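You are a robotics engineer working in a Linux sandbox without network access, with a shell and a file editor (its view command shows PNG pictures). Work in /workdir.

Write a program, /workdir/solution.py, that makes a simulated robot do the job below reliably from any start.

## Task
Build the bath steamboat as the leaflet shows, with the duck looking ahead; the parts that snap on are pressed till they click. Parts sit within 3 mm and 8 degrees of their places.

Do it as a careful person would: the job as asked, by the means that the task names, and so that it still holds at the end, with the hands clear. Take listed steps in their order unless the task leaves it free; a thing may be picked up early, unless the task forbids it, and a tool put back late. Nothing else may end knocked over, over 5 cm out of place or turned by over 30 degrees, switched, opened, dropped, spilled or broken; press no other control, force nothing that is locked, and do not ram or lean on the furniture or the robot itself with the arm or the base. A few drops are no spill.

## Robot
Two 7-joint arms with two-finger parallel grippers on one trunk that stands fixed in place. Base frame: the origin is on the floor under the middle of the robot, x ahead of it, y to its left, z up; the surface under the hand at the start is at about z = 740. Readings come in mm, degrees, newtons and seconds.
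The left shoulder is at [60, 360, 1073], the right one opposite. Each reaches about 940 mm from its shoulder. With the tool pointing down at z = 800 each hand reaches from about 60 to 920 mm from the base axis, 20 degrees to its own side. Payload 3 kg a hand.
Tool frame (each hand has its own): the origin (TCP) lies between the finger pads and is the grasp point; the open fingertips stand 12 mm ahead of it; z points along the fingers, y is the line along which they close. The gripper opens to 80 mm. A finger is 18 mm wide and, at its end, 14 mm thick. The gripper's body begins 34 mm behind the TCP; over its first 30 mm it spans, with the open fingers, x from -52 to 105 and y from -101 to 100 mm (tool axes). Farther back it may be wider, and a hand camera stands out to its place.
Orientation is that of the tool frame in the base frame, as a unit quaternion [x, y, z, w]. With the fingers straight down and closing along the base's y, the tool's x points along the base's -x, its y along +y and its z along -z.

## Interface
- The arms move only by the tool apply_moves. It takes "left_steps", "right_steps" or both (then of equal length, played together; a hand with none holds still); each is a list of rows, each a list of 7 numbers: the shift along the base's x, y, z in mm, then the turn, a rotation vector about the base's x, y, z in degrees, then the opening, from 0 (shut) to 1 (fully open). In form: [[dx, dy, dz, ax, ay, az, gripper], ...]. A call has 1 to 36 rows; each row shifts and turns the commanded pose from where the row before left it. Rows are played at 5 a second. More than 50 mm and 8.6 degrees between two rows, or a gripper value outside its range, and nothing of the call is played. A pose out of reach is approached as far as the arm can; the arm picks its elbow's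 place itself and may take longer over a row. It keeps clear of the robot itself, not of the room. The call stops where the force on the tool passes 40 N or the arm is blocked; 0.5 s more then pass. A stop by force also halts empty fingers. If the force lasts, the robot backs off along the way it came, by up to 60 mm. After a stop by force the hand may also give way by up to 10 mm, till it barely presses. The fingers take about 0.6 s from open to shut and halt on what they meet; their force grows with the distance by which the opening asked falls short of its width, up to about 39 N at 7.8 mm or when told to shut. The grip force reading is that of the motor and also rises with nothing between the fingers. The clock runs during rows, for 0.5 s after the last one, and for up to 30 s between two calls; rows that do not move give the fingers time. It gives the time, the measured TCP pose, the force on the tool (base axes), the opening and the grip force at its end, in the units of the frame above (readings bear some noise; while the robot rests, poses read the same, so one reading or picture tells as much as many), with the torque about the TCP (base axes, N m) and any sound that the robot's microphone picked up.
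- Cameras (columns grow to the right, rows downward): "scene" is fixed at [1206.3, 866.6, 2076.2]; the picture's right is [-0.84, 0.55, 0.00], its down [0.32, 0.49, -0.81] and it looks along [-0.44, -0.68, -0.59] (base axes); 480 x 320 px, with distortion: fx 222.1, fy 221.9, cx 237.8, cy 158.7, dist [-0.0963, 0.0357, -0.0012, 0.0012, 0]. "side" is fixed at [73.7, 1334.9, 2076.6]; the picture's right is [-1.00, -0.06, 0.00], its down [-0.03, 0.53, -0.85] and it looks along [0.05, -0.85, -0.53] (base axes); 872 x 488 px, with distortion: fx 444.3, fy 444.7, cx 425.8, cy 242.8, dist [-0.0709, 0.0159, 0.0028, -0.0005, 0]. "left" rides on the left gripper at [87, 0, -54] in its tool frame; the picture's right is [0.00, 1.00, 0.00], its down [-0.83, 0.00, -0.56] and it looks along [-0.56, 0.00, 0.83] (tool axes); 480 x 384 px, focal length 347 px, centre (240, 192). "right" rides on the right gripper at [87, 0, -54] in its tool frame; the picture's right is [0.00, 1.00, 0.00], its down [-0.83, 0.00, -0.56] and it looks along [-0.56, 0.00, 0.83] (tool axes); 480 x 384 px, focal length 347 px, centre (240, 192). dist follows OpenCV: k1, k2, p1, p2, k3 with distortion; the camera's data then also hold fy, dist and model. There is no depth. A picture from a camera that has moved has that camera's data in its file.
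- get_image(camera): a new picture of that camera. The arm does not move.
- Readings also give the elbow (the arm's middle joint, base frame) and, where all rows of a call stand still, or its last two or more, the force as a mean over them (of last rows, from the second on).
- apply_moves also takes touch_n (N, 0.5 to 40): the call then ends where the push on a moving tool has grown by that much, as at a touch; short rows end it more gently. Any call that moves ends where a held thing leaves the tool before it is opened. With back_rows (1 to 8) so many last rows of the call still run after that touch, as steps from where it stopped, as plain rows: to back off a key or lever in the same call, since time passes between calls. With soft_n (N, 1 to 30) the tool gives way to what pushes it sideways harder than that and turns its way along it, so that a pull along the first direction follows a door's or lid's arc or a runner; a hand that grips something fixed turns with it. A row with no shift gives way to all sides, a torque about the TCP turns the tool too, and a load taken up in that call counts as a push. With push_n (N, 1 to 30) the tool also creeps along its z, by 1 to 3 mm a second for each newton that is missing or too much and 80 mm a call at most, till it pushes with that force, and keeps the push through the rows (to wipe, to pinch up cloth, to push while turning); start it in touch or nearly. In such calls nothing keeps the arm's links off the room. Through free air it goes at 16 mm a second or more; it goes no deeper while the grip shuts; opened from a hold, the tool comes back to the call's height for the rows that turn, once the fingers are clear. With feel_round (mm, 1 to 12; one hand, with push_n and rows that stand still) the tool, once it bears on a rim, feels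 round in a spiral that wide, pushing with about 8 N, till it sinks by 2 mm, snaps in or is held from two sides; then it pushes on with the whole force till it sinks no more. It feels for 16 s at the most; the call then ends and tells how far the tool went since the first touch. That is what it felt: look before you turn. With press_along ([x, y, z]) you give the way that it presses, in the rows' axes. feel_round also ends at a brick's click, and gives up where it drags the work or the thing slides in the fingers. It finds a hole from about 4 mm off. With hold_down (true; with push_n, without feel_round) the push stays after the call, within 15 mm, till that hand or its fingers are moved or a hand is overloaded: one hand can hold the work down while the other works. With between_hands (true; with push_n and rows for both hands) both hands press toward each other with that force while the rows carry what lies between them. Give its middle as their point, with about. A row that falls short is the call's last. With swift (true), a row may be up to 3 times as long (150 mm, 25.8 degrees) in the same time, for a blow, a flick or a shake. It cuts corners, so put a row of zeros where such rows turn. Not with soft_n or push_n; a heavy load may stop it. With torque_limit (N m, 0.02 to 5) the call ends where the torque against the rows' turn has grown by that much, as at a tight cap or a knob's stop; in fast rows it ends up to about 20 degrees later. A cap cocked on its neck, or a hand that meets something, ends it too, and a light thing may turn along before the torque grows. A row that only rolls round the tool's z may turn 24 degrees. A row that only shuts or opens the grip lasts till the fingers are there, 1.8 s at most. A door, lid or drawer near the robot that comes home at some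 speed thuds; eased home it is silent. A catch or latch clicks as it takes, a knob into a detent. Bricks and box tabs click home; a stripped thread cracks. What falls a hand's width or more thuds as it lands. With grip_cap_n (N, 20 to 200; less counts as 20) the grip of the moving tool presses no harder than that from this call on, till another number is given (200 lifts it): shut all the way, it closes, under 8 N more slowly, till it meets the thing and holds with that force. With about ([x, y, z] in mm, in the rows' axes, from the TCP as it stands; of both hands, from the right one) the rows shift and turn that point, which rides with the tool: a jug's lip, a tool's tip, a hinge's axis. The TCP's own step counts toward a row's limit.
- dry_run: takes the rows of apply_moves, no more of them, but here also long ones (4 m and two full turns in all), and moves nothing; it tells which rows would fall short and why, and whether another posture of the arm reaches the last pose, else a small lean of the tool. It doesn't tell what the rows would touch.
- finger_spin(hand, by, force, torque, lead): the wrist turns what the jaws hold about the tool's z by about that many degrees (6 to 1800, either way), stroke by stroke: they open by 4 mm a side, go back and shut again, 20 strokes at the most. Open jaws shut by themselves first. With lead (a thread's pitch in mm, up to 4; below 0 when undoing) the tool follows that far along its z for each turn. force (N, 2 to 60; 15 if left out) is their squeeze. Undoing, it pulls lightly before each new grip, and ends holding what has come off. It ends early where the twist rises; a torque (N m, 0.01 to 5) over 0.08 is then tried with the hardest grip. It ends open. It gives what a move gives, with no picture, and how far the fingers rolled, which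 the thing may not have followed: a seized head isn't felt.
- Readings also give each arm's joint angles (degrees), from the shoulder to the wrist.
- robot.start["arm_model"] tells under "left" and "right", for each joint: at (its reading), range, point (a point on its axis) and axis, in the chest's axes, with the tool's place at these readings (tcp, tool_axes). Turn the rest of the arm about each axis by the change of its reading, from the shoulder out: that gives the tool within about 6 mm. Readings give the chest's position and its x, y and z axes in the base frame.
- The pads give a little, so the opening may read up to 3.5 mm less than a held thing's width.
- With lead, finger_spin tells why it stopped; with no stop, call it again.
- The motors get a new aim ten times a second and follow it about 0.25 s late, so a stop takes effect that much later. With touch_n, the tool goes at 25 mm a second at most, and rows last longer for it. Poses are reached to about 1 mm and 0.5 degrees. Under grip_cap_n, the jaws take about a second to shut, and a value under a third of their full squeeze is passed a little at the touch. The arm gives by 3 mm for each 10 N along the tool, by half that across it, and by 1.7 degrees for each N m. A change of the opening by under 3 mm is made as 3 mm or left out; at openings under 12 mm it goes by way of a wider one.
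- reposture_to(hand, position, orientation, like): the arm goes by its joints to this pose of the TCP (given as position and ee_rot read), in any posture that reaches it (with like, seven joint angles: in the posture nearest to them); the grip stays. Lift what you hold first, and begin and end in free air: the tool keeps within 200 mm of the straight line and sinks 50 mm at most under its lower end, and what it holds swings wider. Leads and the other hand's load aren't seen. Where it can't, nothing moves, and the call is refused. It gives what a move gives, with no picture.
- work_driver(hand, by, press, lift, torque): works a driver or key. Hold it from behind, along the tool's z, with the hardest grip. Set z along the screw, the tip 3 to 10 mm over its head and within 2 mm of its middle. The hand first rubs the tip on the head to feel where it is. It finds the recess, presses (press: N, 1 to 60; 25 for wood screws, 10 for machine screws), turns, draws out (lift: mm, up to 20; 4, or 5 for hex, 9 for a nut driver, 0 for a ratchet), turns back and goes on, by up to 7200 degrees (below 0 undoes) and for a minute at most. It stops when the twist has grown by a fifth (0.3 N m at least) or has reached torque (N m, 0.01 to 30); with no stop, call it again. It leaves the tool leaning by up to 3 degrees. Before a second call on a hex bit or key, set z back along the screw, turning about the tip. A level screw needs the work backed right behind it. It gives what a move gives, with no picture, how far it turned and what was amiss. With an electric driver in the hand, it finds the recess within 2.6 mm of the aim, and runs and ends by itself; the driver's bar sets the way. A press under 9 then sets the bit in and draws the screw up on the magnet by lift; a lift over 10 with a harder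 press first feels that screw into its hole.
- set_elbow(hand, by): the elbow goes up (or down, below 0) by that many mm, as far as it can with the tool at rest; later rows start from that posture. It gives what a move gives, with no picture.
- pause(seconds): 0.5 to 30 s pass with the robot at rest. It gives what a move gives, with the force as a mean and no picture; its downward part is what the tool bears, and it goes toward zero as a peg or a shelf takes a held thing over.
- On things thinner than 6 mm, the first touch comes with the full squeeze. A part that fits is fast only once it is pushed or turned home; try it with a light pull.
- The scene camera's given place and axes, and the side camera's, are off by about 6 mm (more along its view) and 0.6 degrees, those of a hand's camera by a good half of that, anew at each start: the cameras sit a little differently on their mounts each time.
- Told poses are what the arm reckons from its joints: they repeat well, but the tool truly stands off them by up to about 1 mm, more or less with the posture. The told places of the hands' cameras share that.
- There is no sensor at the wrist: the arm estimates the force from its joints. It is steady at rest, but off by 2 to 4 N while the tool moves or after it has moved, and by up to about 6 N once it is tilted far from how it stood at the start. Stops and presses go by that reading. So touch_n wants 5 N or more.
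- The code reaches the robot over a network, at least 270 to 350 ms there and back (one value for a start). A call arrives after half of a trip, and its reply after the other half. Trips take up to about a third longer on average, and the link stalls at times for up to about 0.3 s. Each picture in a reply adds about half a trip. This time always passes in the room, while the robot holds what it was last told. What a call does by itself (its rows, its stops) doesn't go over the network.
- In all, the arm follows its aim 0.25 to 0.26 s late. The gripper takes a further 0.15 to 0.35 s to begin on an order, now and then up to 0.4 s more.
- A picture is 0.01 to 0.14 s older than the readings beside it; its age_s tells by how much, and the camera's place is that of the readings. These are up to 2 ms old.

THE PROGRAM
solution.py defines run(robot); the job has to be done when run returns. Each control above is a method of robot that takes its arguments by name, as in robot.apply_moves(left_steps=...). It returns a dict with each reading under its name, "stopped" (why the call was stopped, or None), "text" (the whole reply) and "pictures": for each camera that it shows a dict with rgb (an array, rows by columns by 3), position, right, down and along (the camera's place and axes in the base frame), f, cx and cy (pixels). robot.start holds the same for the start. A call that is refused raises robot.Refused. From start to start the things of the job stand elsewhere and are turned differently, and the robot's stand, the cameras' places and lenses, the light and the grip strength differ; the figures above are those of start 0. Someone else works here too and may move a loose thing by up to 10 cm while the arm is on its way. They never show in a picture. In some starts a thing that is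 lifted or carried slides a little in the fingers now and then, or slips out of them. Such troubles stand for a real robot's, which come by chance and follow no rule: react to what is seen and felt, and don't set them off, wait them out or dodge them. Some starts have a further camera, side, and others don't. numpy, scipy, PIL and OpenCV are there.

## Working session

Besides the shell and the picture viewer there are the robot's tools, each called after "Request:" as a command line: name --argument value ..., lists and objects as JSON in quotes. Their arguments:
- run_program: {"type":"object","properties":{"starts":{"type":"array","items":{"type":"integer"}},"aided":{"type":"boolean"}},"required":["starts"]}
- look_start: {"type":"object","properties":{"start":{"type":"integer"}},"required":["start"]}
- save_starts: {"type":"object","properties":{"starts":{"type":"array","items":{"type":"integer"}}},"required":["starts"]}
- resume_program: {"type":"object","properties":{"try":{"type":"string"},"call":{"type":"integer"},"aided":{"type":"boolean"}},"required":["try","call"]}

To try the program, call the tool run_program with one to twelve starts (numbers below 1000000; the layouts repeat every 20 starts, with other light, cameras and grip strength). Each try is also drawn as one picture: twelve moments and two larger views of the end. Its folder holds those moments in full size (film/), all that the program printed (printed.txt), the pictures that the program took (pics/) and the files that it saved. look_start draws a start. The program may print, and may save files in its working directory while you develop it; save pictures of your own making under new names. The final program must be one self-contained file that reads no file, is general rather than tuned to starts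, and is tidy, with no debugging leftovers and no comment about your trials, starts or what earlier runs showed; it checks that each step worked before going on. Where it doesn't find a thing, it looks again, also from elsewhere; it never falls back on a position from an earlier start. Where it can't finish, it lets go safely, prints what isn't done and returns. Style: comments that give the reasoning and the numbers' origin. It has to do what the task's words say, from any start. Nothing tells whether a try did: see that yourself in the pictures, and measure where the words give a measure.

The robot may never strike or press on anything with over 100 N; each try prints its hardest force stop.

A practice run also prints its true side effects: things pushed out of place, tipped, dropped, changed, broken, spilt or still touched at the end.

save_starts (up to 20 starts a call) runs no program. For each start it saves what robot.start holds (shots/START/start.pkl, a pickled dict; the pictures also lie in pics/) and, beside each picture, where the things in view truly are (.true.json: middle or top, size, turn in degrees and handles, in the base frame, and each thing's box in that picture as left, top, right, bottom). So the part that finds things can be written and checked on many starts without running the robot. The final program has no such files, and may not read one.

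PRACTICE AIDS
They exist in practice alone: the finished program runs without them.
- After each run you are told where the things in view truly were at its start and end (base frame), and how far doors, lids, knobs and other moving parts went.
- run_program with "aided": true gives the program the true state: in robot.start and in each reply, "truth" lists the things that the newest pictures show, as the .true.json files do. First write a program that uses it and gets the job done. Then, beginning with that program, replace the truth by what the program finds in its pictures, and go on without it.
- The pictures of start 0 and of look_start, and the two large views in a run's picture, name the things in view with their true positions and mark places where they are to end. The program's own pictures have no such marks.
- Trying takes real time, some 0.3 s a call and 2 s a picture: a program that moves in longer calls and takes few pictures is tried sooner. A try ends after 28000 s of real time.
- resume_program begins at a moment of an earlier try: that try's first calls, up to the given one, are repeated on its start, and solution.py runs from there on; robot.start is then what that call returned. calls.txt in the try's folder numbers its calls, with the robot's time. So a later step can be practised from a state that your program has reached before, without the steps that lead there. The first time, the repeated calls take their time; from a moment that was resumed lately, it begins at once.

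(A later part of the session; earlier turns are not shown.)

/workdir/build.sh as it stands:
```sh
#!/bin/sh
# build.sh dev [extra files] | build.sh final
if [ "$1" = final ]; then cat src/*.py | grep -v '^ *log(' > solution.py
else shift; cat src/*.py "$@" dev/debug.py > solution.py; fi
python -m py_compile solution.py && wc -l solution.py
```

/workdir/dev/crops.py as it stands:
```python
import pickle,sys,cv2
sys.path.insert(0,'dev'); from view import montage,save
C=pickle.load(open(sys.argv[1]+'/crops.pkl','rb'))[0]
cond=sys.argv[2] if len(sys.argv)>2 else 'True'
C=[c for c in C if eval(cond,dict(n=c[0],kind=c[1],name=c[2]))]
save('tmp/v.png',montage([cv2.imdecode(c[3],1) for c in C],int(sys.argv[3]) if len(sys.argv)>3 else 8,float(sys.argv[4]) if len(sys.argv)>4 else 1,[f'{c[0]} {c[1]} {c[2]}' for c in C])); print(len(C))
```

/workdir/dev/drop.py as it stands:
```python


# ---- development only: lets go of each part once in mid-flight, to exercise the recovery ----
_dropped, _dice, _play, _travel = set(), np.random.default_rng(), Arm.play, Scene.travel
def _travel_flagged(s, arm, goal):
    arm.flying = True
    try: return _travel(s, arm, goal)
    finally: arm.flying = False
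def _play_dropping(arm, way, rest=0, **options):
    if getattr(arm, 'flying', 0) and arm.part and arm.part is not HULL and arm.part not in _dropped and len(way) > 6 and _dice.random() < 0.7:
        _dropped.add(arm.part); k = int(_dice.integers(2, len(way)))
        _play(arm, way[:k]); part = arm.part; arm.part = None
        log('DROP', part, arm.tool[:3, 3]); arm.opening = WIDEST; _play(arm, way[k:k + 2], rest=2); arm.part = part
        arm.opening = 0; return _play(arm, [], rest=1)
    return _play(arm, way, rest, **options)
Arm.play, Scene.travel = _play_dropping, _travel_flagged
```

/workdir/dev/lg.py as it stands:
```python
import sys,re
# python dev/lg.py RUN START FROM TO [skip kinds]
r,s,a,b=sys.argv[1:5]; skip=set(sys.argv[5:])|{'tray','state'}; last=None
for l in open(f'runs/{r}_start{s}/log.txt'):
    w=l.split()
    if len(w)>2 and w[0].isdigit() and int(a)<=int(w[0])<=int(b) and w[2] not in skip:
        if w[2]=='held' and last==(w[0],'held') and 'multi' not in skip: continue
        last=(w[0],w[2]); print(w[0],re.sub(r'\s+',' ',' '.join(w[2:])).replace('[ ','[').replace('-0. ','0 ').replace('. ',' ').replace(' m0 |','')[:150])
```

Request:
run_program --starts '[20,21,22,24]' --aided true

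```text
start 20: the program ran to its end; ended at 3122 s after 1490 calls; force stops 0; side effects: none; picture: runs/029_start20/film.png
truly, at the start (base frame, mm): boat hull middle [740.0, -13.0, 760.0], turned 79.0 degrees; ballast bar middle [710.0, 370.0, 752.0], turned -90.0 degrees; clockwork motor middle [710.0, 285.0, 767.0], turned -90.0 degrees; paddle wheel middle [780.0, 374.0, 770.0], turned -90.0 degrees; flag mast middle [854.0, -368.0, 750.0], turned 14.0 degrees; life ring middle [740.0, -267.0, 749.0], turned 9.0 degrees; wing winder middle [598.0, 97.0, 746.0], turned -55.0 degrees; boat deck middle [637.0, 302.0, 759.0], turned -90.0 degrees; boat cabin middle [790.0, 227.0, 764.0], turned -76.0 degrees; smokestack middle [846.0, -130.0, 749.0], turned -148.0 degrees; smokestack middle [838.0, -204.0, 753.0], turned -6.0 degrees; wheelhouse middle [554.0, -249.0, 754.0], turned 16.0 degrees; wheelhouse roof middle [752.0, -348.0, 756.0], turned 127.0 degrees; duck captain middle [679.0, -297.0, 756.0], turned -46.0 degrees; boat tray middle [715.0, -285.0, 749.0], turned -90.0 degrees; boat fittings tray middle [715.0, 305.0, 746.0], turned -90.0 degrees
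truly, at the end (base frame, mm): boat hull middle [696.0, -42.0, 760.0], turned -141.0 degrees; ballast bar middle [673.0, -60.0, 754.0], turned 39.0 degrees; clockwork motor middle [730.0, -15.0, 769.0], turned 39.0 degrees; paddle wheel middle [780.0, 24.0, 770.0], turned -141.0 degrees; flag mast middle [854.0, -368.0, 750.0], turned 14.0 degrees; life ring middle [628.0, -97.0, 784.0], turned 39.0 degrees; wing winder middle [730.0, -15.0, 796.0], turned 39.0 degrees; boat deck middle [655.0, -75.0, 784.0], turned -141.0 degrees; boat cabin middle [677.0, -57.0, 800.0], turned -141.0 degrees; smokestack middle [701.0, -53.0, 831.0], turned -141.0 degrees; smokestack middle [686.0, -35.0, 831.0], turned -40.0 degrees; wheelhouse middle [663.0, -68.0, 823.0], turned -141.0 degrees; wheelhouse roof middle [752.0, -348.0, 756.0], turned 127.0 degrees; duck captain middle [626.0, -98.0, 811.0], turned -141.0 degrees
truly, parts that move: brown carton left bottom flap turns from 90 (shut) to 0 (open) degrees: 0 at the start, 0 to 0 on the way, 0 at the end
Mishap: the motor has slipped out of the fingers.
Mishap: the ballast has slipped out of the fingers.
Mishap: the wheel has slipped out of the fingers.
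Mishap: the deck has slipped out of the fingers.
Mishap: the ring has slipped out of the fingers.
Mishap: the duck has slipped out of the fingers.
Mishap: the winder has slipped out of the fingers.
Mishap: the winder has slipped out of the fingers.
Mishap: the stack has slipped out of the fingers.
Mishap: the stack has slipped out of the fingers.
Mishap: the wheelhouse has slipped out of the fingers.
Mishap: a part on the boat has not clicked home.
Mishap: a part on the boat has not clicked home.
Mishap: a part on the boat has not clicked home.
Mishap: a part on the boat has not clicked home.
Mishap: a part on the boat has not clicked home.
Mishap: a part on the boat has not clicked home.
Mishap: a part on the boat has not clicked home.
Giving up: 8 tries have failed. Not done: roof, mast

start 21: the program ran to its end; ended at 1990 s after 809 calls; force stops 0; side effects: none; picture: runs/029_start21/film.png
truly, at the start (base frame, mm): boat hull middle [689.0, -70.0, 760.0], turned -4.0 degrees; ballast bar middle [706.0, 377.0, 752.0], turned -92.0 degrees; clockwork motor middle [754.0, 265.0, 767.0], turned -35.0 degrees; paddle wheel middle [776.0, 379.0, 770.0], turned -92.0 degrees; flag mast middle [855.0, -391.0, 751.0], turned 12.0 degrees; life ring middle [606.0, -254.0, 749.0], turned -139.0 degrees; wing winder middle [606.0, 157.0, 746.0], turned 81.0 degrees; boat deck middle [626.0, 331.0, 759.0], turned -103.0 degrees; boat cabin middle [877.0, 311.0, 760.0], turned 94.0 degrees; smokestack middle [830.0, -210.0, 753.0], turned 103.0 degrees; smokestack middle [864.0, -288.0, 749.0], turned 90.0 degrees; wheelhouse middle [747.0, -254.0, 758.0], turned 65.0 degrees; wheelhouse roof middle [759.0, -365.0, 756.0], turned 169.0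 degrees; duck captain middle [728.0, -440.0, 752.0], turned -173.0 degrees; boat fittings tray middle [710.0, 312.0, 746.0], turned -92.0 degrees; boat tray middle [715.0, -285.0, 749.0], turned -90.0 degrees
truly, at the end (base frame, mm): boat hull middle [666.0, 18.0, 760.0], turned -134.0 degrees; ballast bar middle [646.0, -3.0, 754.0], turned -134.0 degrees; clockwork motor middle [697.0, 49.0, 769.0], turned 46.0 degrees; paddle wheel middle [741.0, 94.0, 770.0], turned 46.0 degrees; flag mast middle [644.0, -5.0, 877.0], turned -135.0 degrees; life ring middle [606.0, -45.0, 784.0], turned -45.0 degrees; wing winder middle [697.0, 49.0, 796.0], turned -135.0 degrees; boat deck middle [630.0, -20.0, 785.0], turned -134.0 degrees; boat cabin middle [650.0, 0.0, 800.0], turned -134.0 degrees; smokestack middle [673.0, 7.0, 831.0], turned -52.0 degrees; smokestack middle [656.0, 24.0, 831.0], turned 68.0 degrees; wheelhouse middle [637.0, -13.0, 823.0], turned 46.0 degrees; wheelhouse roof middle [637.0, -13.0, 843.0], turned 46.0 degrees; duck captain middle [604.0, -46.0, 811.0], turned -135.0 degrees
truly, parts that move: brown carton left bottom flap turns from 90 (shut) to 0 (open) degrees: 0 at the start, 0 to 0 on the way, 0 at the end; brown carton front bottom flap turns from 90 (shut) to 0 (open) degrees: 0 at the start, 0 to 0 on the way, 0 at the end; brown carton back bottom flap turns from 90 (shut) to 0 (open) degrees: 0 at the start, 0 to 0 on the way, 0 at the end
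Mishap: the ballast has slipped out of the fingers.
Mishap: the wheel has slipped out of the fingers.
Mishap: the ring has slipped out of the fingers.
Mishap: the duck has slipped out of the fingers.
Mishap: the winder has slipped out of the fingers.
Mishap: the cabin has slipped out of the fingers.
Mishap: the stack has slipped out of the fingers.
Mishap: the wheelhouse has slipped out of the fingers.
Mishap: the roof has slipped out of the fingers.
Mishap: the mast has slipped out of the fingers.
The boat is built.

start 22: the program ran to its end; ended at 677 s after 230 calls; force stops 0; side effects: none; picture: runs/029_start22/film.png
truly, at the start (base frame, mm): boat hull middle [711.0, 51.0, 760.0], turned 10.0 degrees; ballast bar middle [549.0, 334.0, 748.0], turned 22.0 degrees; clockwork motor middle [710.0, 285.0, 767.0], turned -90.0 degrees; paddle wheel middle [780.0, 374.0, 770.0], turned -90.0 degrees; flag mast middle [826.0, -353.0, 749.0], turned -155.0 degrees; life ring middle [679.0, -244.0, 749.0], turned -131.0 degrees; wing winder middle [679.0, 204.0, 750.0], turned 75.0 degrees; boat deck middle [637.0, 302.0, 759.0], turned -90.0 degrees; boat cabin middle [776.0, 262.0, 764.0], turned 2.0 degrees; smokestack middle [913.0, -254.0, 749.0], turned 7.0 degrees; smokestack middle [822.0, -132.0, 749.0], turned 153.0 degrees; wheelhouse middle [769.0, -439.0, 754.0], turned 107.0 degrees; wheelhouse roof middle [716.0, -362.0, 756.0], turned -67.0 degrees; duck captain middle [634.0, -440.0, 752.0], turned -103.0 degrees; boat fittings tray middle [715.0, 305.0, 746.0], turned -90.0 degrees; boat tray middle [715.0, -285.0, 749.0], turned -90.0 degrees
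truly, at the end (base frame, mm): boat hull middle [620.0, -1.0, 760.0], turned -91.0 degrees; ballast bar middle [596.0, -21.0, 754.0], turned -92.0 degrees; clockwork motor middle [620.0, 43.0, 769.0], turned 89.0 degrees; paddle wheel middle [780.0, 374.0, 770.0], turned -90.0 degrees; flag mast middle [826.0, -353.0, 749.0], turned -155.0 degrees; life ring middle [679.0, -244.0, 749.0], turned -131.0 degrees; wing winder middle [679.0, 204.0, 750.0], turned 75.0 degrees; boat deck middle [629.0, 252.0, 759.0], turned -89.0 degrees; boat cabin middle [776.0, 262.0, 764.0], turned 2.0 degrees; smokestack middle [913.0, -254.0, 749.0], turned 7.0 degrees; smokestack middle [822.0, -132.0, 749.0], turned 153.0 degrees; wheelhouse middle [769.0, -439.0, 754.0], turned 107.0 degrees; wheelhouse roof middle [716.0, -362.0, 756.0], turned -67.0 degrees; duck captain middle [634.0, -440.0, 752.0], turned -103.0 degrees
Mishap: the hull has slipped out of the fingers.
Mishap: the motor has slipped out of the fingers.
Mishap: the ballast has slipped out of the fingers.
Mishap: the fingers have closed to 0 mm, not on the ballast.
Mishap: no way is seen to take the ballast.
Mishap: the fingers have closed to 0 mm, not on the ballast.
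Mishap: no way is seen to take the ballast.
Mishap: no way is seen to take the ballast.
Mishap: no way is seen to take the ballast.
Mishap: no way is seen to take the ballast.
Giving up: 8 tries have failed. Not done: ballast, wheel, deck, ring, duck, winder, cabin, stack, stack, wheelhouse, roof, mast

start 24: the program ran to its end; ended at 1767 s after 783 calls; force stops 0; side effects: none; picture: runs/029_start24/film.png
truly, at the start (base frame, mm): boat hull middle [759.0, -64.0, 760.0], turned 33.0 degrees; ballast bar middle [760.0, 270.0, 752.0], turned -90.0 degrees; clockwork motor middle [760.0, 185.0, 767.0], turned -90.0 degrees; paddle wheel middle [830.0, 274.0, 770.0], turned -90.0 degrees; flag mast middle [910.0, -483.0, 747.0], turned -113.0 degrees; life ring middle [678.0, -369.0, 749.0], turned -73.0 degrees; wing winder middle [760.0, 120.0, 758.0], turned -90.0 degrees; boat deck middle [687.0, 202.0, 759.0], turned -90.0 degrees; boat cabin middle [850.0, 128.0, 764.0], turned -156.0 degrees; smokestack middle [842.0, -379.0, 753.0], turned -25.0 degrees; smokestack middle [941.0, -376.0, 749.0], turned 23.0 degrees; wheelhouse middle [765.0, -315.0, 758.0], turned -90.0 degrees; wheelhouse roof middle [667.0, -488.0, 756.0], turned 39.0 degrees; duck captain middle [777.0, -545.0, 752.0], turned -125.0 degrees; boat tray middle [765.0, -385.0, 749.0], turned -90.0 degrees; boat fittings tray middle [765.0, 205.0, 746.0], turned -90.0 degrees
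truly, at the end (base frame, mm): boat hull middle [665.0, -87.0, 760.0], turned -89.0 degrees; ballast bar middle [665.0, -116.0, 754.0], turned 90.0 degrees; clockwork motor middle [664.0, -43.0, 769.0], turned -89.0 degrees; paddle wheel middle [663.0, 20.0, 770.0], turned -89.0 degrees; wing winder middle [664.0, -43.0, 796.0], turned -89.0 degrees; boat deck middle [666.0, -139.0, 785.0], turned -89.0 degrees; boat cabin middle [665.0, -111.0, 800.0], turned -89.0 degrees; smokestack middle [653.0, -90.0, 831.0], turned 114.0 degrees; smokestack middle [677.0, -89.0, 831.0], turned 114.0 degrees; wheelhouse middle [665.0, -129.0, 823.0], turned 91.0 degrees; wheelhouse roof middle [665.0, -129.0, 843.0], turned 92.0 degrees
Mishap: the ballast has slipped out of the fingers.
Mishap: the wheel has slipped out of the fingers.
Mishap: the deck has slipped out of the fingers.
Mishap: the ring has slipped out of the fingers.
Mishap: the winder has slipped out of the fingers.
Mishap: the stack has slipped out of the fingers.
Mishap: the stack has slipped out of the fingers.
Mishap: the wheelhouse has slipped out of the fingers.
Mishap: the mast has slipped out of the fingers.
The boat is built.
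```

```bash
cd /workdir
./build.sh dev; python dev/sum.py 029 | sed -e 's/<[0-9]* TROUBLE the [a-z]* has slipped[^>]*>//g' -e 's/<\([0-9]*\) DROP [^>]*>/DROP@\1/g' -e 's/heard thud@[0-9]*//g' | cut -c1-3300
```

```text
2494 solution.py
start20: | motor@48 DROP@63  <70 found motor [708.4 247.9 745.1] [-0. -0. 1.] 1> | ballast@97 l-table5.8w50 DROP@109  <116 found ballast [681.7 472.1 750.1] [-0. 1. 0.] 1> l-hand5.8w50 <118 unseen ballast [([684.0, 464.0, 750.0], 90)]> <120 found ballast [682.4 471.8 750. ] [-0. 1. 0.] 1> <122 unseen ballast [([684.0, 464.0, 750.0], 90)]> <124 found ballast [682. 471.8 750. ] [-0. 1. 0.] 1> | wheel@166 DROP@179  <186 found wheel [787.1 301.1 770.6] [0. 1. 0.] 1> | deck@210 DROP@224  <231 found deck [636.2 271. 744.2] [0. 0. 1.] 1> | ring@261 DROP@273  <282 found ring [721.7 -244.8 744.2] [0. -0. 1.] 1> <295 SLID [-0.5 0. 5.1 -0.1 -0.3 0.3]> | duck@309 r-hand5.9w36 DROP@323  <332 found duck [723.7 -184.6 760.2] [-0.1 -1. -0.2] 1> r-table10.7w36 r-hand6.2w36 | winder@399 l-hand5.0w14 DROP@412  <420 found winder [579.5 47.6 748.7] [0. 1. -0.2] 1> r-hand5.0w14  <450 STOP stopped in row 6 (left hand): the held thing left the tool; the commanded pose is now>  <457 unseen winder [([633.0, -247.0, 750.0], 104)]> <459 found winder [622.5 -240.3 752.9] [0. 1. -0.2] 1> r-hand5.1w14 | stack@542 r-table9.9w18tw13 DROP@554  <563 found stack [776.4 -184. 753. ] [-0. 1. 0.] 1> r-hand4.5w17 r-table9.9w44 DROP@623  <632 found stack [838.9 -235.5 753.2] [-0. 1. 0.] 1> r-hand3.4w17 | wheelho@704 DROP@716  <725 found wheelhouse [559.9 -148.1 740.1] [-0. -0. 1.] 1> peck@756:1.7>1.4 <777 top wheelhouse [1.4 -0.5 -2. -0.1 -0.1 0.1] 1> <795 top stack [0.9 -0.1 -2.3 -0.1 -0.1 -0.3] 1> heard pop@812 <814 top stack [0.3 -0.7 -2.3 0. 0. 0.1] 1> <834 top winder [0.5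 -0.7 -2.2 0.2 0.1 -0.1] 1> <853 top duck [0.5 -0.8 -2.4 -0.2 -0.1 0.3] 1> <854 TROUBLE a part on the boat has not clicked home> <875 top wheelhouse [0.5 -1.4 -2.1 -0.1 -0. 0.3] 1> <894 top stack [0.8 -0.4 -2.1 -0.5 -0.5 0.3] 1> <912 top stack [0.6 -0.8 -2. -0.1 -0.1 -0.1] 1> <934 top winder [0.8 -0.3 -1.7 0.3 -0.5 0.2] 1> <955 top duck [-0.4 -0.7 -2.3 -0.3 -0.1 0.1] 1> <956 TROUBLE a part on the boat has not clicked home> <977 top wheelhouse [0.3 -0.4 -2.2 0.1 -0.2 -0.1] 1> <996 top stack [0.9 0.1 -2. -0.3 0. -0.1] 1> <1015 top stack [0.5 -1.1 -1.8 0. -0.1 -0.2] 1> <1035 top winder [0.8 -0.2 -2.4 0.2 0.1 -0.1] 1> <1054 top duck [0.6 -0.5 -1.9 0. -0.1 0.3] 1> <1055 TROUBLE a part on the boat has not clicked home> <1078 top wheelhouse [0.8 -0.9 -2. -0.2 -0.3 -0.2] 1> <1098 top stack [0.5 -0.2 -2.1 -0.1 -0.2 -0.2] 1> <1120 top stack [0.2 -0.4 -2.3 0.2 0.1 0.5] 1> <1143 top winder [0.6 -1.1 -1.8 0.2 0.1 -0.1] 1> <1164 top duck [0.5 -0.5 -2.1 -0.2 -0.1 0. ] 1> <1165 TROUBLE a part on the boat has not clicked home> <1189 top wheelhouse [1. 0.3 -2. -0.2 -0.1 -0.1] 1> <1212 top stack [0.9 -0.3 -1.7 -0.2 0. -0.1] 1> <1233 top stack [0.3 -0. -2.1 -0.1 0.1 0.1] 1> <1256 top winder [1.1 0.9 -1.9 0.1 0. -0.2] 1> <1276 top duck [0.6 -0.7 -2. -0.3 -0.2 0. ] 1> <1277 TROUBLE a part on the boat has not clicked home> <1300 top wheelhouse [0.8 -0.2 -1.8 -0.2 -0.1 0.1] 1> <1324 top stack [0.8 -0.7 -2. -0.1 -0.5 -0.2] 1> <1343 top stack [0.2 0.6 -2.1 0. 0. 0.5] 1> <1363 top winder [0.7 0.6 -1.9 0. -0.2 0.2] 1> <1382 top duck [0.3 -0.5 -2. -0.3 -0.1 0.1] 1> <1383 TROUBLE a part on the boat has not clicked home> <1405 top wheelhouse [0.2 -0.4 -1.8 0.1 -0.1 -0.1] 1> <1425 top stack [1.4 -0.5 -1.8 -0.3 -0.1 0.1] 1> <1444 top stack [
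start21: | ballast@69 l-table5.8w50 DROP@99  <107 found ballast [647.1 94.8 740.1] [0. -0. 1.] 1> l-table7.4w50tw13 | wheel@146 DROP@157  <166 found wheel [734.9 92.5 779.2] [-0. 1. 0.] 1> <180 SLID [1.1 -0.4 2.8 0.7 -9.8 0.7]> | ring@216 DROP@228  <237 found ring [602.2 -128.1 740.2] [0. -0. 1.] 1> | duck@257 r-hand5.7w36 DROP@269   <278 found duck [644.9 -199.6 760. ] [-0.1 1. -0.2] 1> | winder@334 r-hand8.6w14tw13 DROP@347   <356 found winder [571.3 73.7 748.7] [0. 1. -0.2] 1> <389 SLID [3.3 -0.2 -2. 0. 5.1 -0.5]> | cabin@403 l-table7.1w70 DROP@416  <423 found cabin [770.4 280.8 744.5] [0. -0. 1.] 1> | stack@456 r-table9.6w44 r-hand3.3w17 r-table9.5w44 DROP@540  <549 found stack [691.2 -288.4 753.1] [-0. 1. 0.] 1> r-hand3.5w17 peck@588:10.7>9.6 peck@597:9.8>8.8 | wheelho@611 DROP@624  <633 found wheelhouse [725.2 -202.8 744.2] [0. -0. 1.] 1> | roof@663 DROP@677  <686 found roof [702.1 -217.3 744.5] [0. -0. 1.] 1> <688 found roof [766.5 -240. 744.6] [-0. -0. 1.] 1> | mast@716 r-table13.9w70tw6 r-hand3.3w13 DROP@753  <762 found mast [669.4 -271.9 752.9] [0.1 -1. -0.1] 1> END 1990s real 2546 cpu 311 511MB
start22: | hull@28 <40 STOP stopped in row 8 (left hand): the held thing left the tool; the commanded pose is now>  <45 found hull [685.7 38.4 740. ] [0. 0. 1.] 1> | motor@68 l-table6.1w38 DROP@79  <88 found motor [700. 342. 745.1] [0. -0. 1.] 1> | ballast@112 DROP@123  <131 found ballast [590.9 -22.6 772.4] [0. 0. 1.] 1> <141 TROUBLE the fingers have closed to 0 mm, not on> <147 found ballast [593.6 -20.9 748.8] [0. -0. 1.] 1> NONE <149 stroke ballast> <149 TROUBLE no way is seen to take the ballast> <154 found ballast [593.4 -20.4 746.2] [0. -0. 1.] 1> NONE <156 stroke ballast [0. 4. 590. -19.3 790.4 25.5 4.9 0. 12.8 1. ]> <164 found ballast [591.4 -21.3 753.1] [-0. 0.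 1.] 1> NONE <166 stroke ballast [-4. 40. 637.4 -15.2 791.8 -45.6 9.8 0. 32. 0. ]> <175 found ballast [584.7 -20.1 770.1] [0. -0. 1.] 1> <185 TROUBLE the fingers have closed to 0 mm, not on> <190 found ballast [593.8 -20.3 746.2] [0. -0. 1.] 1> NONE <192 stroke ballast [-0. 80. 560.7 -42.6 777. 25.5 4.4 0. 8. 1. ]> <201 found ballast [595. -20.2 749.1] [-0. 0. 1.] 1> NONE <203 stroke ballast> <203 TROUBLE no way is seen to take the ballast> <210 found ballast [596. -19.9 746.2] [0. -0. 1.] 1> NONE <212 stroke ballast> <212 TROUBLE no way is seen to take the ballast> <217 found ballast [595.8 -19.8 746.6] [0. -0. 1.] 1> NONE <219 stroke ballast> <219 TROUBLE no way is seen to take the ballast> <226 found ballast [595.7 -20. 746.6] [0. -0. 1.] 1> NONE <228 stroke ballast> <228 TROUBLE no way is seen to take the ballast> END 676s real 743 cpu 164 451MB
start24: | hull@28 r-home3.1w3 | ballast@72 l-table5.9w50 DROP@83  <92 found ballast [723.1 310.5 744.1] [-0. -0. 1.] 1> | wheel@111 DROP@125  <134 found wheel [657.6 23.1 779.9] [-0. 1. -0.] 1> <145 SLID [3.3 -0.2 5.8 0. -0. 0.6]> | deck@159 DROP@170  <178 found deck [659.3 -128.9 772.6] [-0. -0. 1.] 1> | ring@210 DROP@221  <228 found ring [726.5 -214.5 740.2] [-0. 0. 1.] 1> | duck@254 r-hand11.1w36tw13 | winder@304 DROP@315  <324 found winder [657.4 -37.8 791.9] [-0. 0. 1.] 1> peck@353:14.1>14.2 peck@365:14.4>14.0 peck@378:5.7>5.3 peck@391:14.4>14.2 | cabin@408 l-home5.3w46 | stack@436 r-table17.5w18tw40 <439 stroke stack [-0. 80. 908.2 -400.5 769.7 -6.3 -57.3 0. 41. 0. ]> <450 found stack [936.4 -362. 749. ] [-0. 1. 0.] 1> r-table14.1w44 DROP@465  <472 found stack [768.1 -422.9 753.3] [-0. 1. -0.] 1> r-hand3.4w17 r-hand6.5w17 DROP@534  <541 found stack [851.6 -305.5 753.2] [0. 1. 0.] 1> | wheelho@587 DROP@599  <606 found wheelhouse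 [755.7 -276.7 759.6] [-1. 0. -0.] 1> r-table6.3w34 | mast@684 r-home14.9w13tw13 r-table16.0w13tw13 r-hand3.6w13 DROP@721 heard thud, thud@722  <731 found mast [710.2 257.2 756.2] [-0. -1. -0.1] 1> l-hand3.3w13 END 1767s real 2312 cpu 274 492MB
```

```bash
cd /workdir && python dev/lg.py 029 20 716 815 boat tray | cut -c1-150; grep -n "heard" runs/029_start20/log.txt | grep -v thud | head -20; python dev/crops.py runs/029_start20 "name=='wheelhouse' and 700<n<780" 6
```

```text
716 DROP wheelhouse [597.5 -144.6 887.5]
718 TROUBLE the wheelhouse has slipped out of the fi
725 sought wheelhouse r [0 0 0 0 0 0.] e [75] m0
725 found wheelhouse [559.9 -148.1 740.1] [0 0 1.] 1
725 plan wheelhouse l home c0.7 w34 tilt7 tw0 at [560 -148 740.] real 2144s
728 follow wheelhouse l [-0.7 1.6 1 -0.2 0.2 0.2] e [62 75] m68
734 approach [0.1 -0.1 0 -0.3 0.2 0 ]
735 close 33.3 34.0
736 held wheelhouse l [-0.2 -0.3 0.2 -0.3 -0.4 0 ] e [53] err [0.1 1.3 1.1] yaw -0 tilt 1/180
738 held wheelhouse l [-0.3 0.1 0.4 0 -0.2 0.1] e [51] err [0.3 0.5 0.7] yaw -0 tilt 1/180
738 plan wheelhouse l home c0.4 w34 tilt7 tw0 at [559 -146 781.] real 2172s
740 held wheelhouse l [0 0 -0.1 0 -0.3 0.2] e [53] err [0.6 -0.3 1.5] yaw -0 tilt 1/179
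740 host cabin l [-0.1 0.1 0 -0.1 0 0.5] e [64] err [0.1 -0.2 -0.4] yaw 0 tilt 0/0
743 held wheelhouse l [0 -0.1 -0.1 0 -0.2 0 ] e [54] err [0.8 -0.3 0.4] yaw -0 tilt 0/179
743 host cabin l [0 0 0.1 0 0 0.1] e [66] err [0.3 -0.5 -0.5] yaw 0 tilt 0/0
745 peck wheelhouse 1.7 [-0.9 1.3 1.5]
756 press wheelhouse 1.4 [1.4 0.5 3.6] True 0
759 seated wheelhouse l [-0.9 -0.4 2.3 -0.4 -0.4 0.3] e [63] err [-0.4 -1.2 2.6] yaw 0 tilt 0/180
764 approach [0.2 -0.4 0 0 -0.1 0.1]
777 top wheelhouse [1.4 -0.5 -2 -0.1 -0.1 0.1] 1
783 approach [0.2 0.7 0.4 0.1 -0.2 -0.5]
795 top stack [0.9 -0.1 -2.3 -0.1 -0.1 -0.3] 1
801 approach [-0.1 0 0.3 0.1 0.2 0.1]
812 heard pop
813 heard snap
814 top stack [0.3 -0.7 -2.3 0 0 0.1] 1
162:257  594s    heard snap
254:395  891s    heard snap
321:507 1143s    heard snap
342:538 1194s    heard snap
384:606 1366s    heard snap
440:700 1612s    heard snap
489:812 1827s    heard pop
490:813 1828s    heard snap
13
```

View /workdir/tmp/v.png

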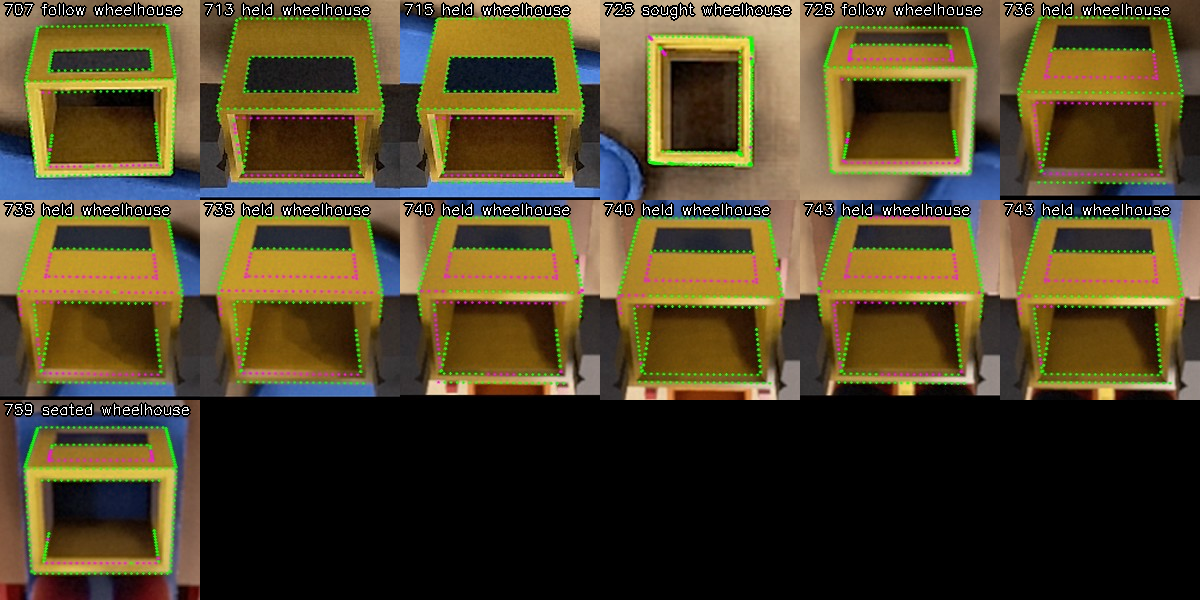

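```bash
cd /workdir && python dev/lg.py 029 22 123 203 boat tray | cut -c1-150; python dev/crops.py runs/029_start22 "name=='ballast' and 125<n<215" 6
```

```text
123 DROP ballast [617.6 -9.9 839 ]
125 TROUBLE the ballast has slipped out of the finge
131 sought ballast r [0 0 0 0 0 0.] e [64] err [-1.1 -1.6 26.4] yaw 3 tilt 0/180
131 found ballast [590.9 -22.6 772.4] [0 0 1.] 1
131 plan ballast l home c0.9 w20 tilt0 tw0 at [591 -23 772.] real 394s
134 follow ballast l [0.3 -0.4 0.8 -0.4 -0.1 -0.7] e [41 63] m96 | err [-0.8 -2 27.3] yaw 2 tilt 0/180
138 approach [0 -0.2 -0.3 0.2 0 0.1]
139 close 0.0 20.0
141 TROUBLE the fingers have closed to 0 mm, not on
147 sought ballast r [0 0 0 0 0 0.] e [54] err [1.5 0.1 2.8] yaw 4 tilt 1/180
147 found ballast [593.6 -20.9 748.8] [0 0 1.] 1
147 plan ballast NONE [593.6 -20.9 748.8] [0 0 1.]
149 follow ballast r [-1 0.7 -2.7 0.3 0.3 -3.6] e [68 71] m63 | err [0.6 0.8 0.1] yaw -0 tilt 1/180
149 strokes 0 0
149 stroke ballast
149 TROUBLE no way is seen to take the ballast
154 sought ballast r [0 0 0 0 0 0.] e [60] err [1.4 0.6 0.2] yaw 4 tilt 0/180
154 found ballast [593.4 -20.4 746.2] [0 0 1.] 1
154 plan ballast NONE [593.4 -20.4 746.2] [0 0 1.]
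156 follow ballast r [-3.3 0.7 13.9 -0.1 0.7 -3.4] e [61 64] m62 | err [-1.9 1.3 14 ] yaw 1 tilt 0/180
156 strokes 183 179
156 stroke ballast [0 4 590 -19.3 790.4 25.5 4.9 0 12.8 1 ]
160 approach [-0.3 -0.2 0 -0.1 -0.2 0 ]
164 sought ballast r [0 0 0 0 0 0.] e [70] err [-0.6 -0.2 7.1] yaw -0 tilt 0/180
164 found ballast [591.4 -21.3 753.1] [0 0 1.] 1
164 plan ballast NONE [591.4 -21.3 753.1] [0 0 1.]
166 follow ballast r [-1.9 0.9 10.5 0.6 0 1.9] e [58 67] m50 | err [-2.4 0.6 17.7] yaw 2 tilt 0/180
166 strokes 311 61
166 stroke ballast [-4 40 637.4 -15.2 791.8 -45.6 9.8 0 32 0 ]
170 approach [-0.2 0.2 0.9 0 0 -0.1]
175 sought ballast l [0 0 0 0 0 0.] e [52] err [-7.3 0.8 24.1] yaw 0 tilt 0/180
175 found ballast [584.7 -20.1 770.1] [0 0 1.] 1
175 plan ballast r home c1.2 w20 tilt0 tw0 at [585 -20 770.] real 535s
178 follow ballast r [3.3 -5.4 3.2 -0.3 0.6 1.8] e [45 54] m91 | err [-4 -4.6 27.3] yaw 2 tilt 0/180
182 approach [0.4 -0.5 0 0.4 -0.1 0.3]
183 close 0.0 20.0
185 TROUBLE the fingers have closed to 0 mm, not on
190 sought ballast r [0 0 0 0 0 0.] e [57] err [1.8 0.7 0.2] yaw 5 tilt 0/180
190 found ballast [593.8 -20.3 746.2] [0 0 1.] 1
190 plan ballast NONE [593.8 -20.3 746.2] [0 0 1.]
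192 follow ballast r [-1.8 -0.3 1.7 -0.1 0.5 -4.8] e [69 73] m50 | err [0 0.4 1.9] yaw -0 tilt 0/180
192 strokes 42 42
192 stroke ballast [0 80 560.7 -42.6 777 25.5 4.4 0 8 1 ]
197 approach [-0.1 -0.4 -0.3 -0.3 -0.4 -0.3]
201 sought ballast r [0 0 0 0 0 0.] e [72] err [-1 0.8 3.1] yaw 0 tilt 0/180
201 found ballast [595 -20.2 749.1] [0 0 1.] 1
201 plan ballast NONE [595 -20.2 749.1] [0 0 1.]
203 follow ballast r [0.3 0.2 -2.1 0.4 0.9 0 ] e [70 73] m64 | err [-0.7 1 0.9] yaw 0 tilt 1/180
203 strokes 0 0
203 stroke ballast
203 TROUBLE no way is seen to take the ballast
16
```

View /workdir/tmp/v.png

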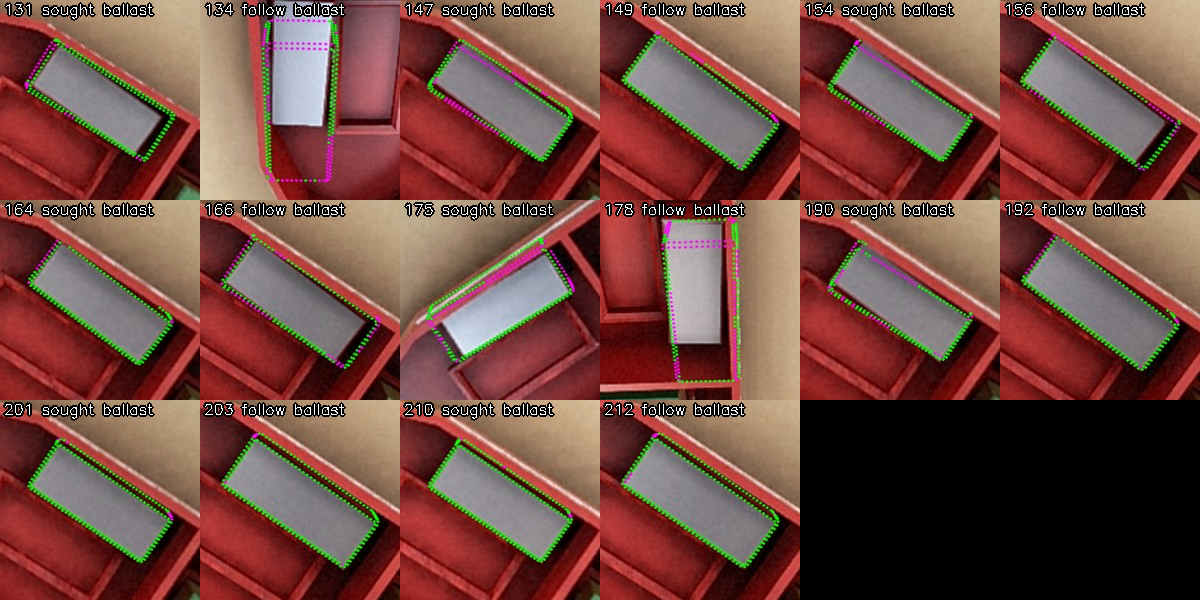

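```bash
cd /workdir && python dev/lg.py 029 20 116 128 boat tray | cut -c1-150; python dev/lg.py 029 21 677 692 boat tray | cut -c1-150; python dev/crops.py runs/029_start20 "name=='ballast' and 110<n<130" 7; cp tmp/v.png tmp/v1.png; python dev/crops.py runs/029_start21 "name=='roof' and 680<n<693" 7; python -c "
import cv2,numpy as np
cv2.imwrite('tmp/v.png',np.vstack([cv2.imread('tmp/v1.png'),cv2.imread('tmp/v.png')]))"
```

```text
116 sought ballast l [0 0 0 0 0 0.] e [65] err [0.7 0.6 0.1] yaw 1 tilt 90/90
116 found ballast [681.7 472.1 750.1] [0 1 0.] 1
116 plan ballast l hand c5.8 w50 tilt23 tw0 at [682 472 750.] real 339s
118 follow ballast l [-1 0.6 0.8 -0.8 -0.8 0 ] e [56 65] m9 | err [-0.3 1.2 0.9] yaw 1 tilt 89/90
118 unseen ballast [([684.0, 464.0, 750.0], 90)]
120 sought ballast l [0 0 0 0 0 0.] e [65] err [1.2 0.4 0.1] yaw 0 tilt 89/90
120 found ballast [682.4 471.8 750 ] [0 1 0.] 1
120 plan ballast l hand c6.2 w50 tilt23 tw0 at [682 472 750.] real 354s
122 follow ballast l [-1.7 0.9 0.8 -0.4 -0.4 0.1] e [57 65] m8 | err [-0.4 1.3 0.9] yaw 0 tilt 89/90
122 unseen ballast [([684.0, 464.0, 750.0], 90)]
124 sought ballast l [0 0 0 0 0 0.] e [65] err [0.9 0.3 0.1] yaw -0 tilt 89/90
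124 found ballast [682 471.8 750 ] [0 1 0.] 1
124 plan ballast l hand c6.2 w50 tilt23 tw0 at [682 472 750.] real 368s
126 follow ballast l [-1.4 0.9 0.8 0.2 -0.2 0.3] e [61 65] m6 | err [-0.5 1.2 0.9] yaw 0 tilt 89/90
677 DROP roof [713.1 -233.2 841.6]
679 TROUBLE the roof has slipped out of the fingers
686 sought roof r [0 0 0 0 0 0.] e [71] err [0 0.7 0.3] yaw 0 tilt 0/0
686 found roof [702.1 -217.3 744.5] [0 0 1.] 1
686 plan roof r home c0.6 w42 tilt0 tw0 at [702 -217 744.] real 2134s
688 follow roof r [0.1 -0.2 -0.1 0 0 0 ] e [4 71] err [-64.9 23.5 0.2] yaw 1 tilt 0/0
688 sought roof r [0 0 0 0 0 0.] e [69] err [-0.5 1 0.5] yaw 0 tilt 0/0
688 found roof [766.5 -240 744.6] [0 0 1.] 1
688 plan roof r home c0.6 w42 tilt0 tw0 at [766 -240 745.] real 2147s
691 follow roof r [-0.7 0 -0.4 0 0.1 -0.2] e [58 69] m93 | err [-1.2 1 0.1] yaw 0 tilt 0/0
6
4
```

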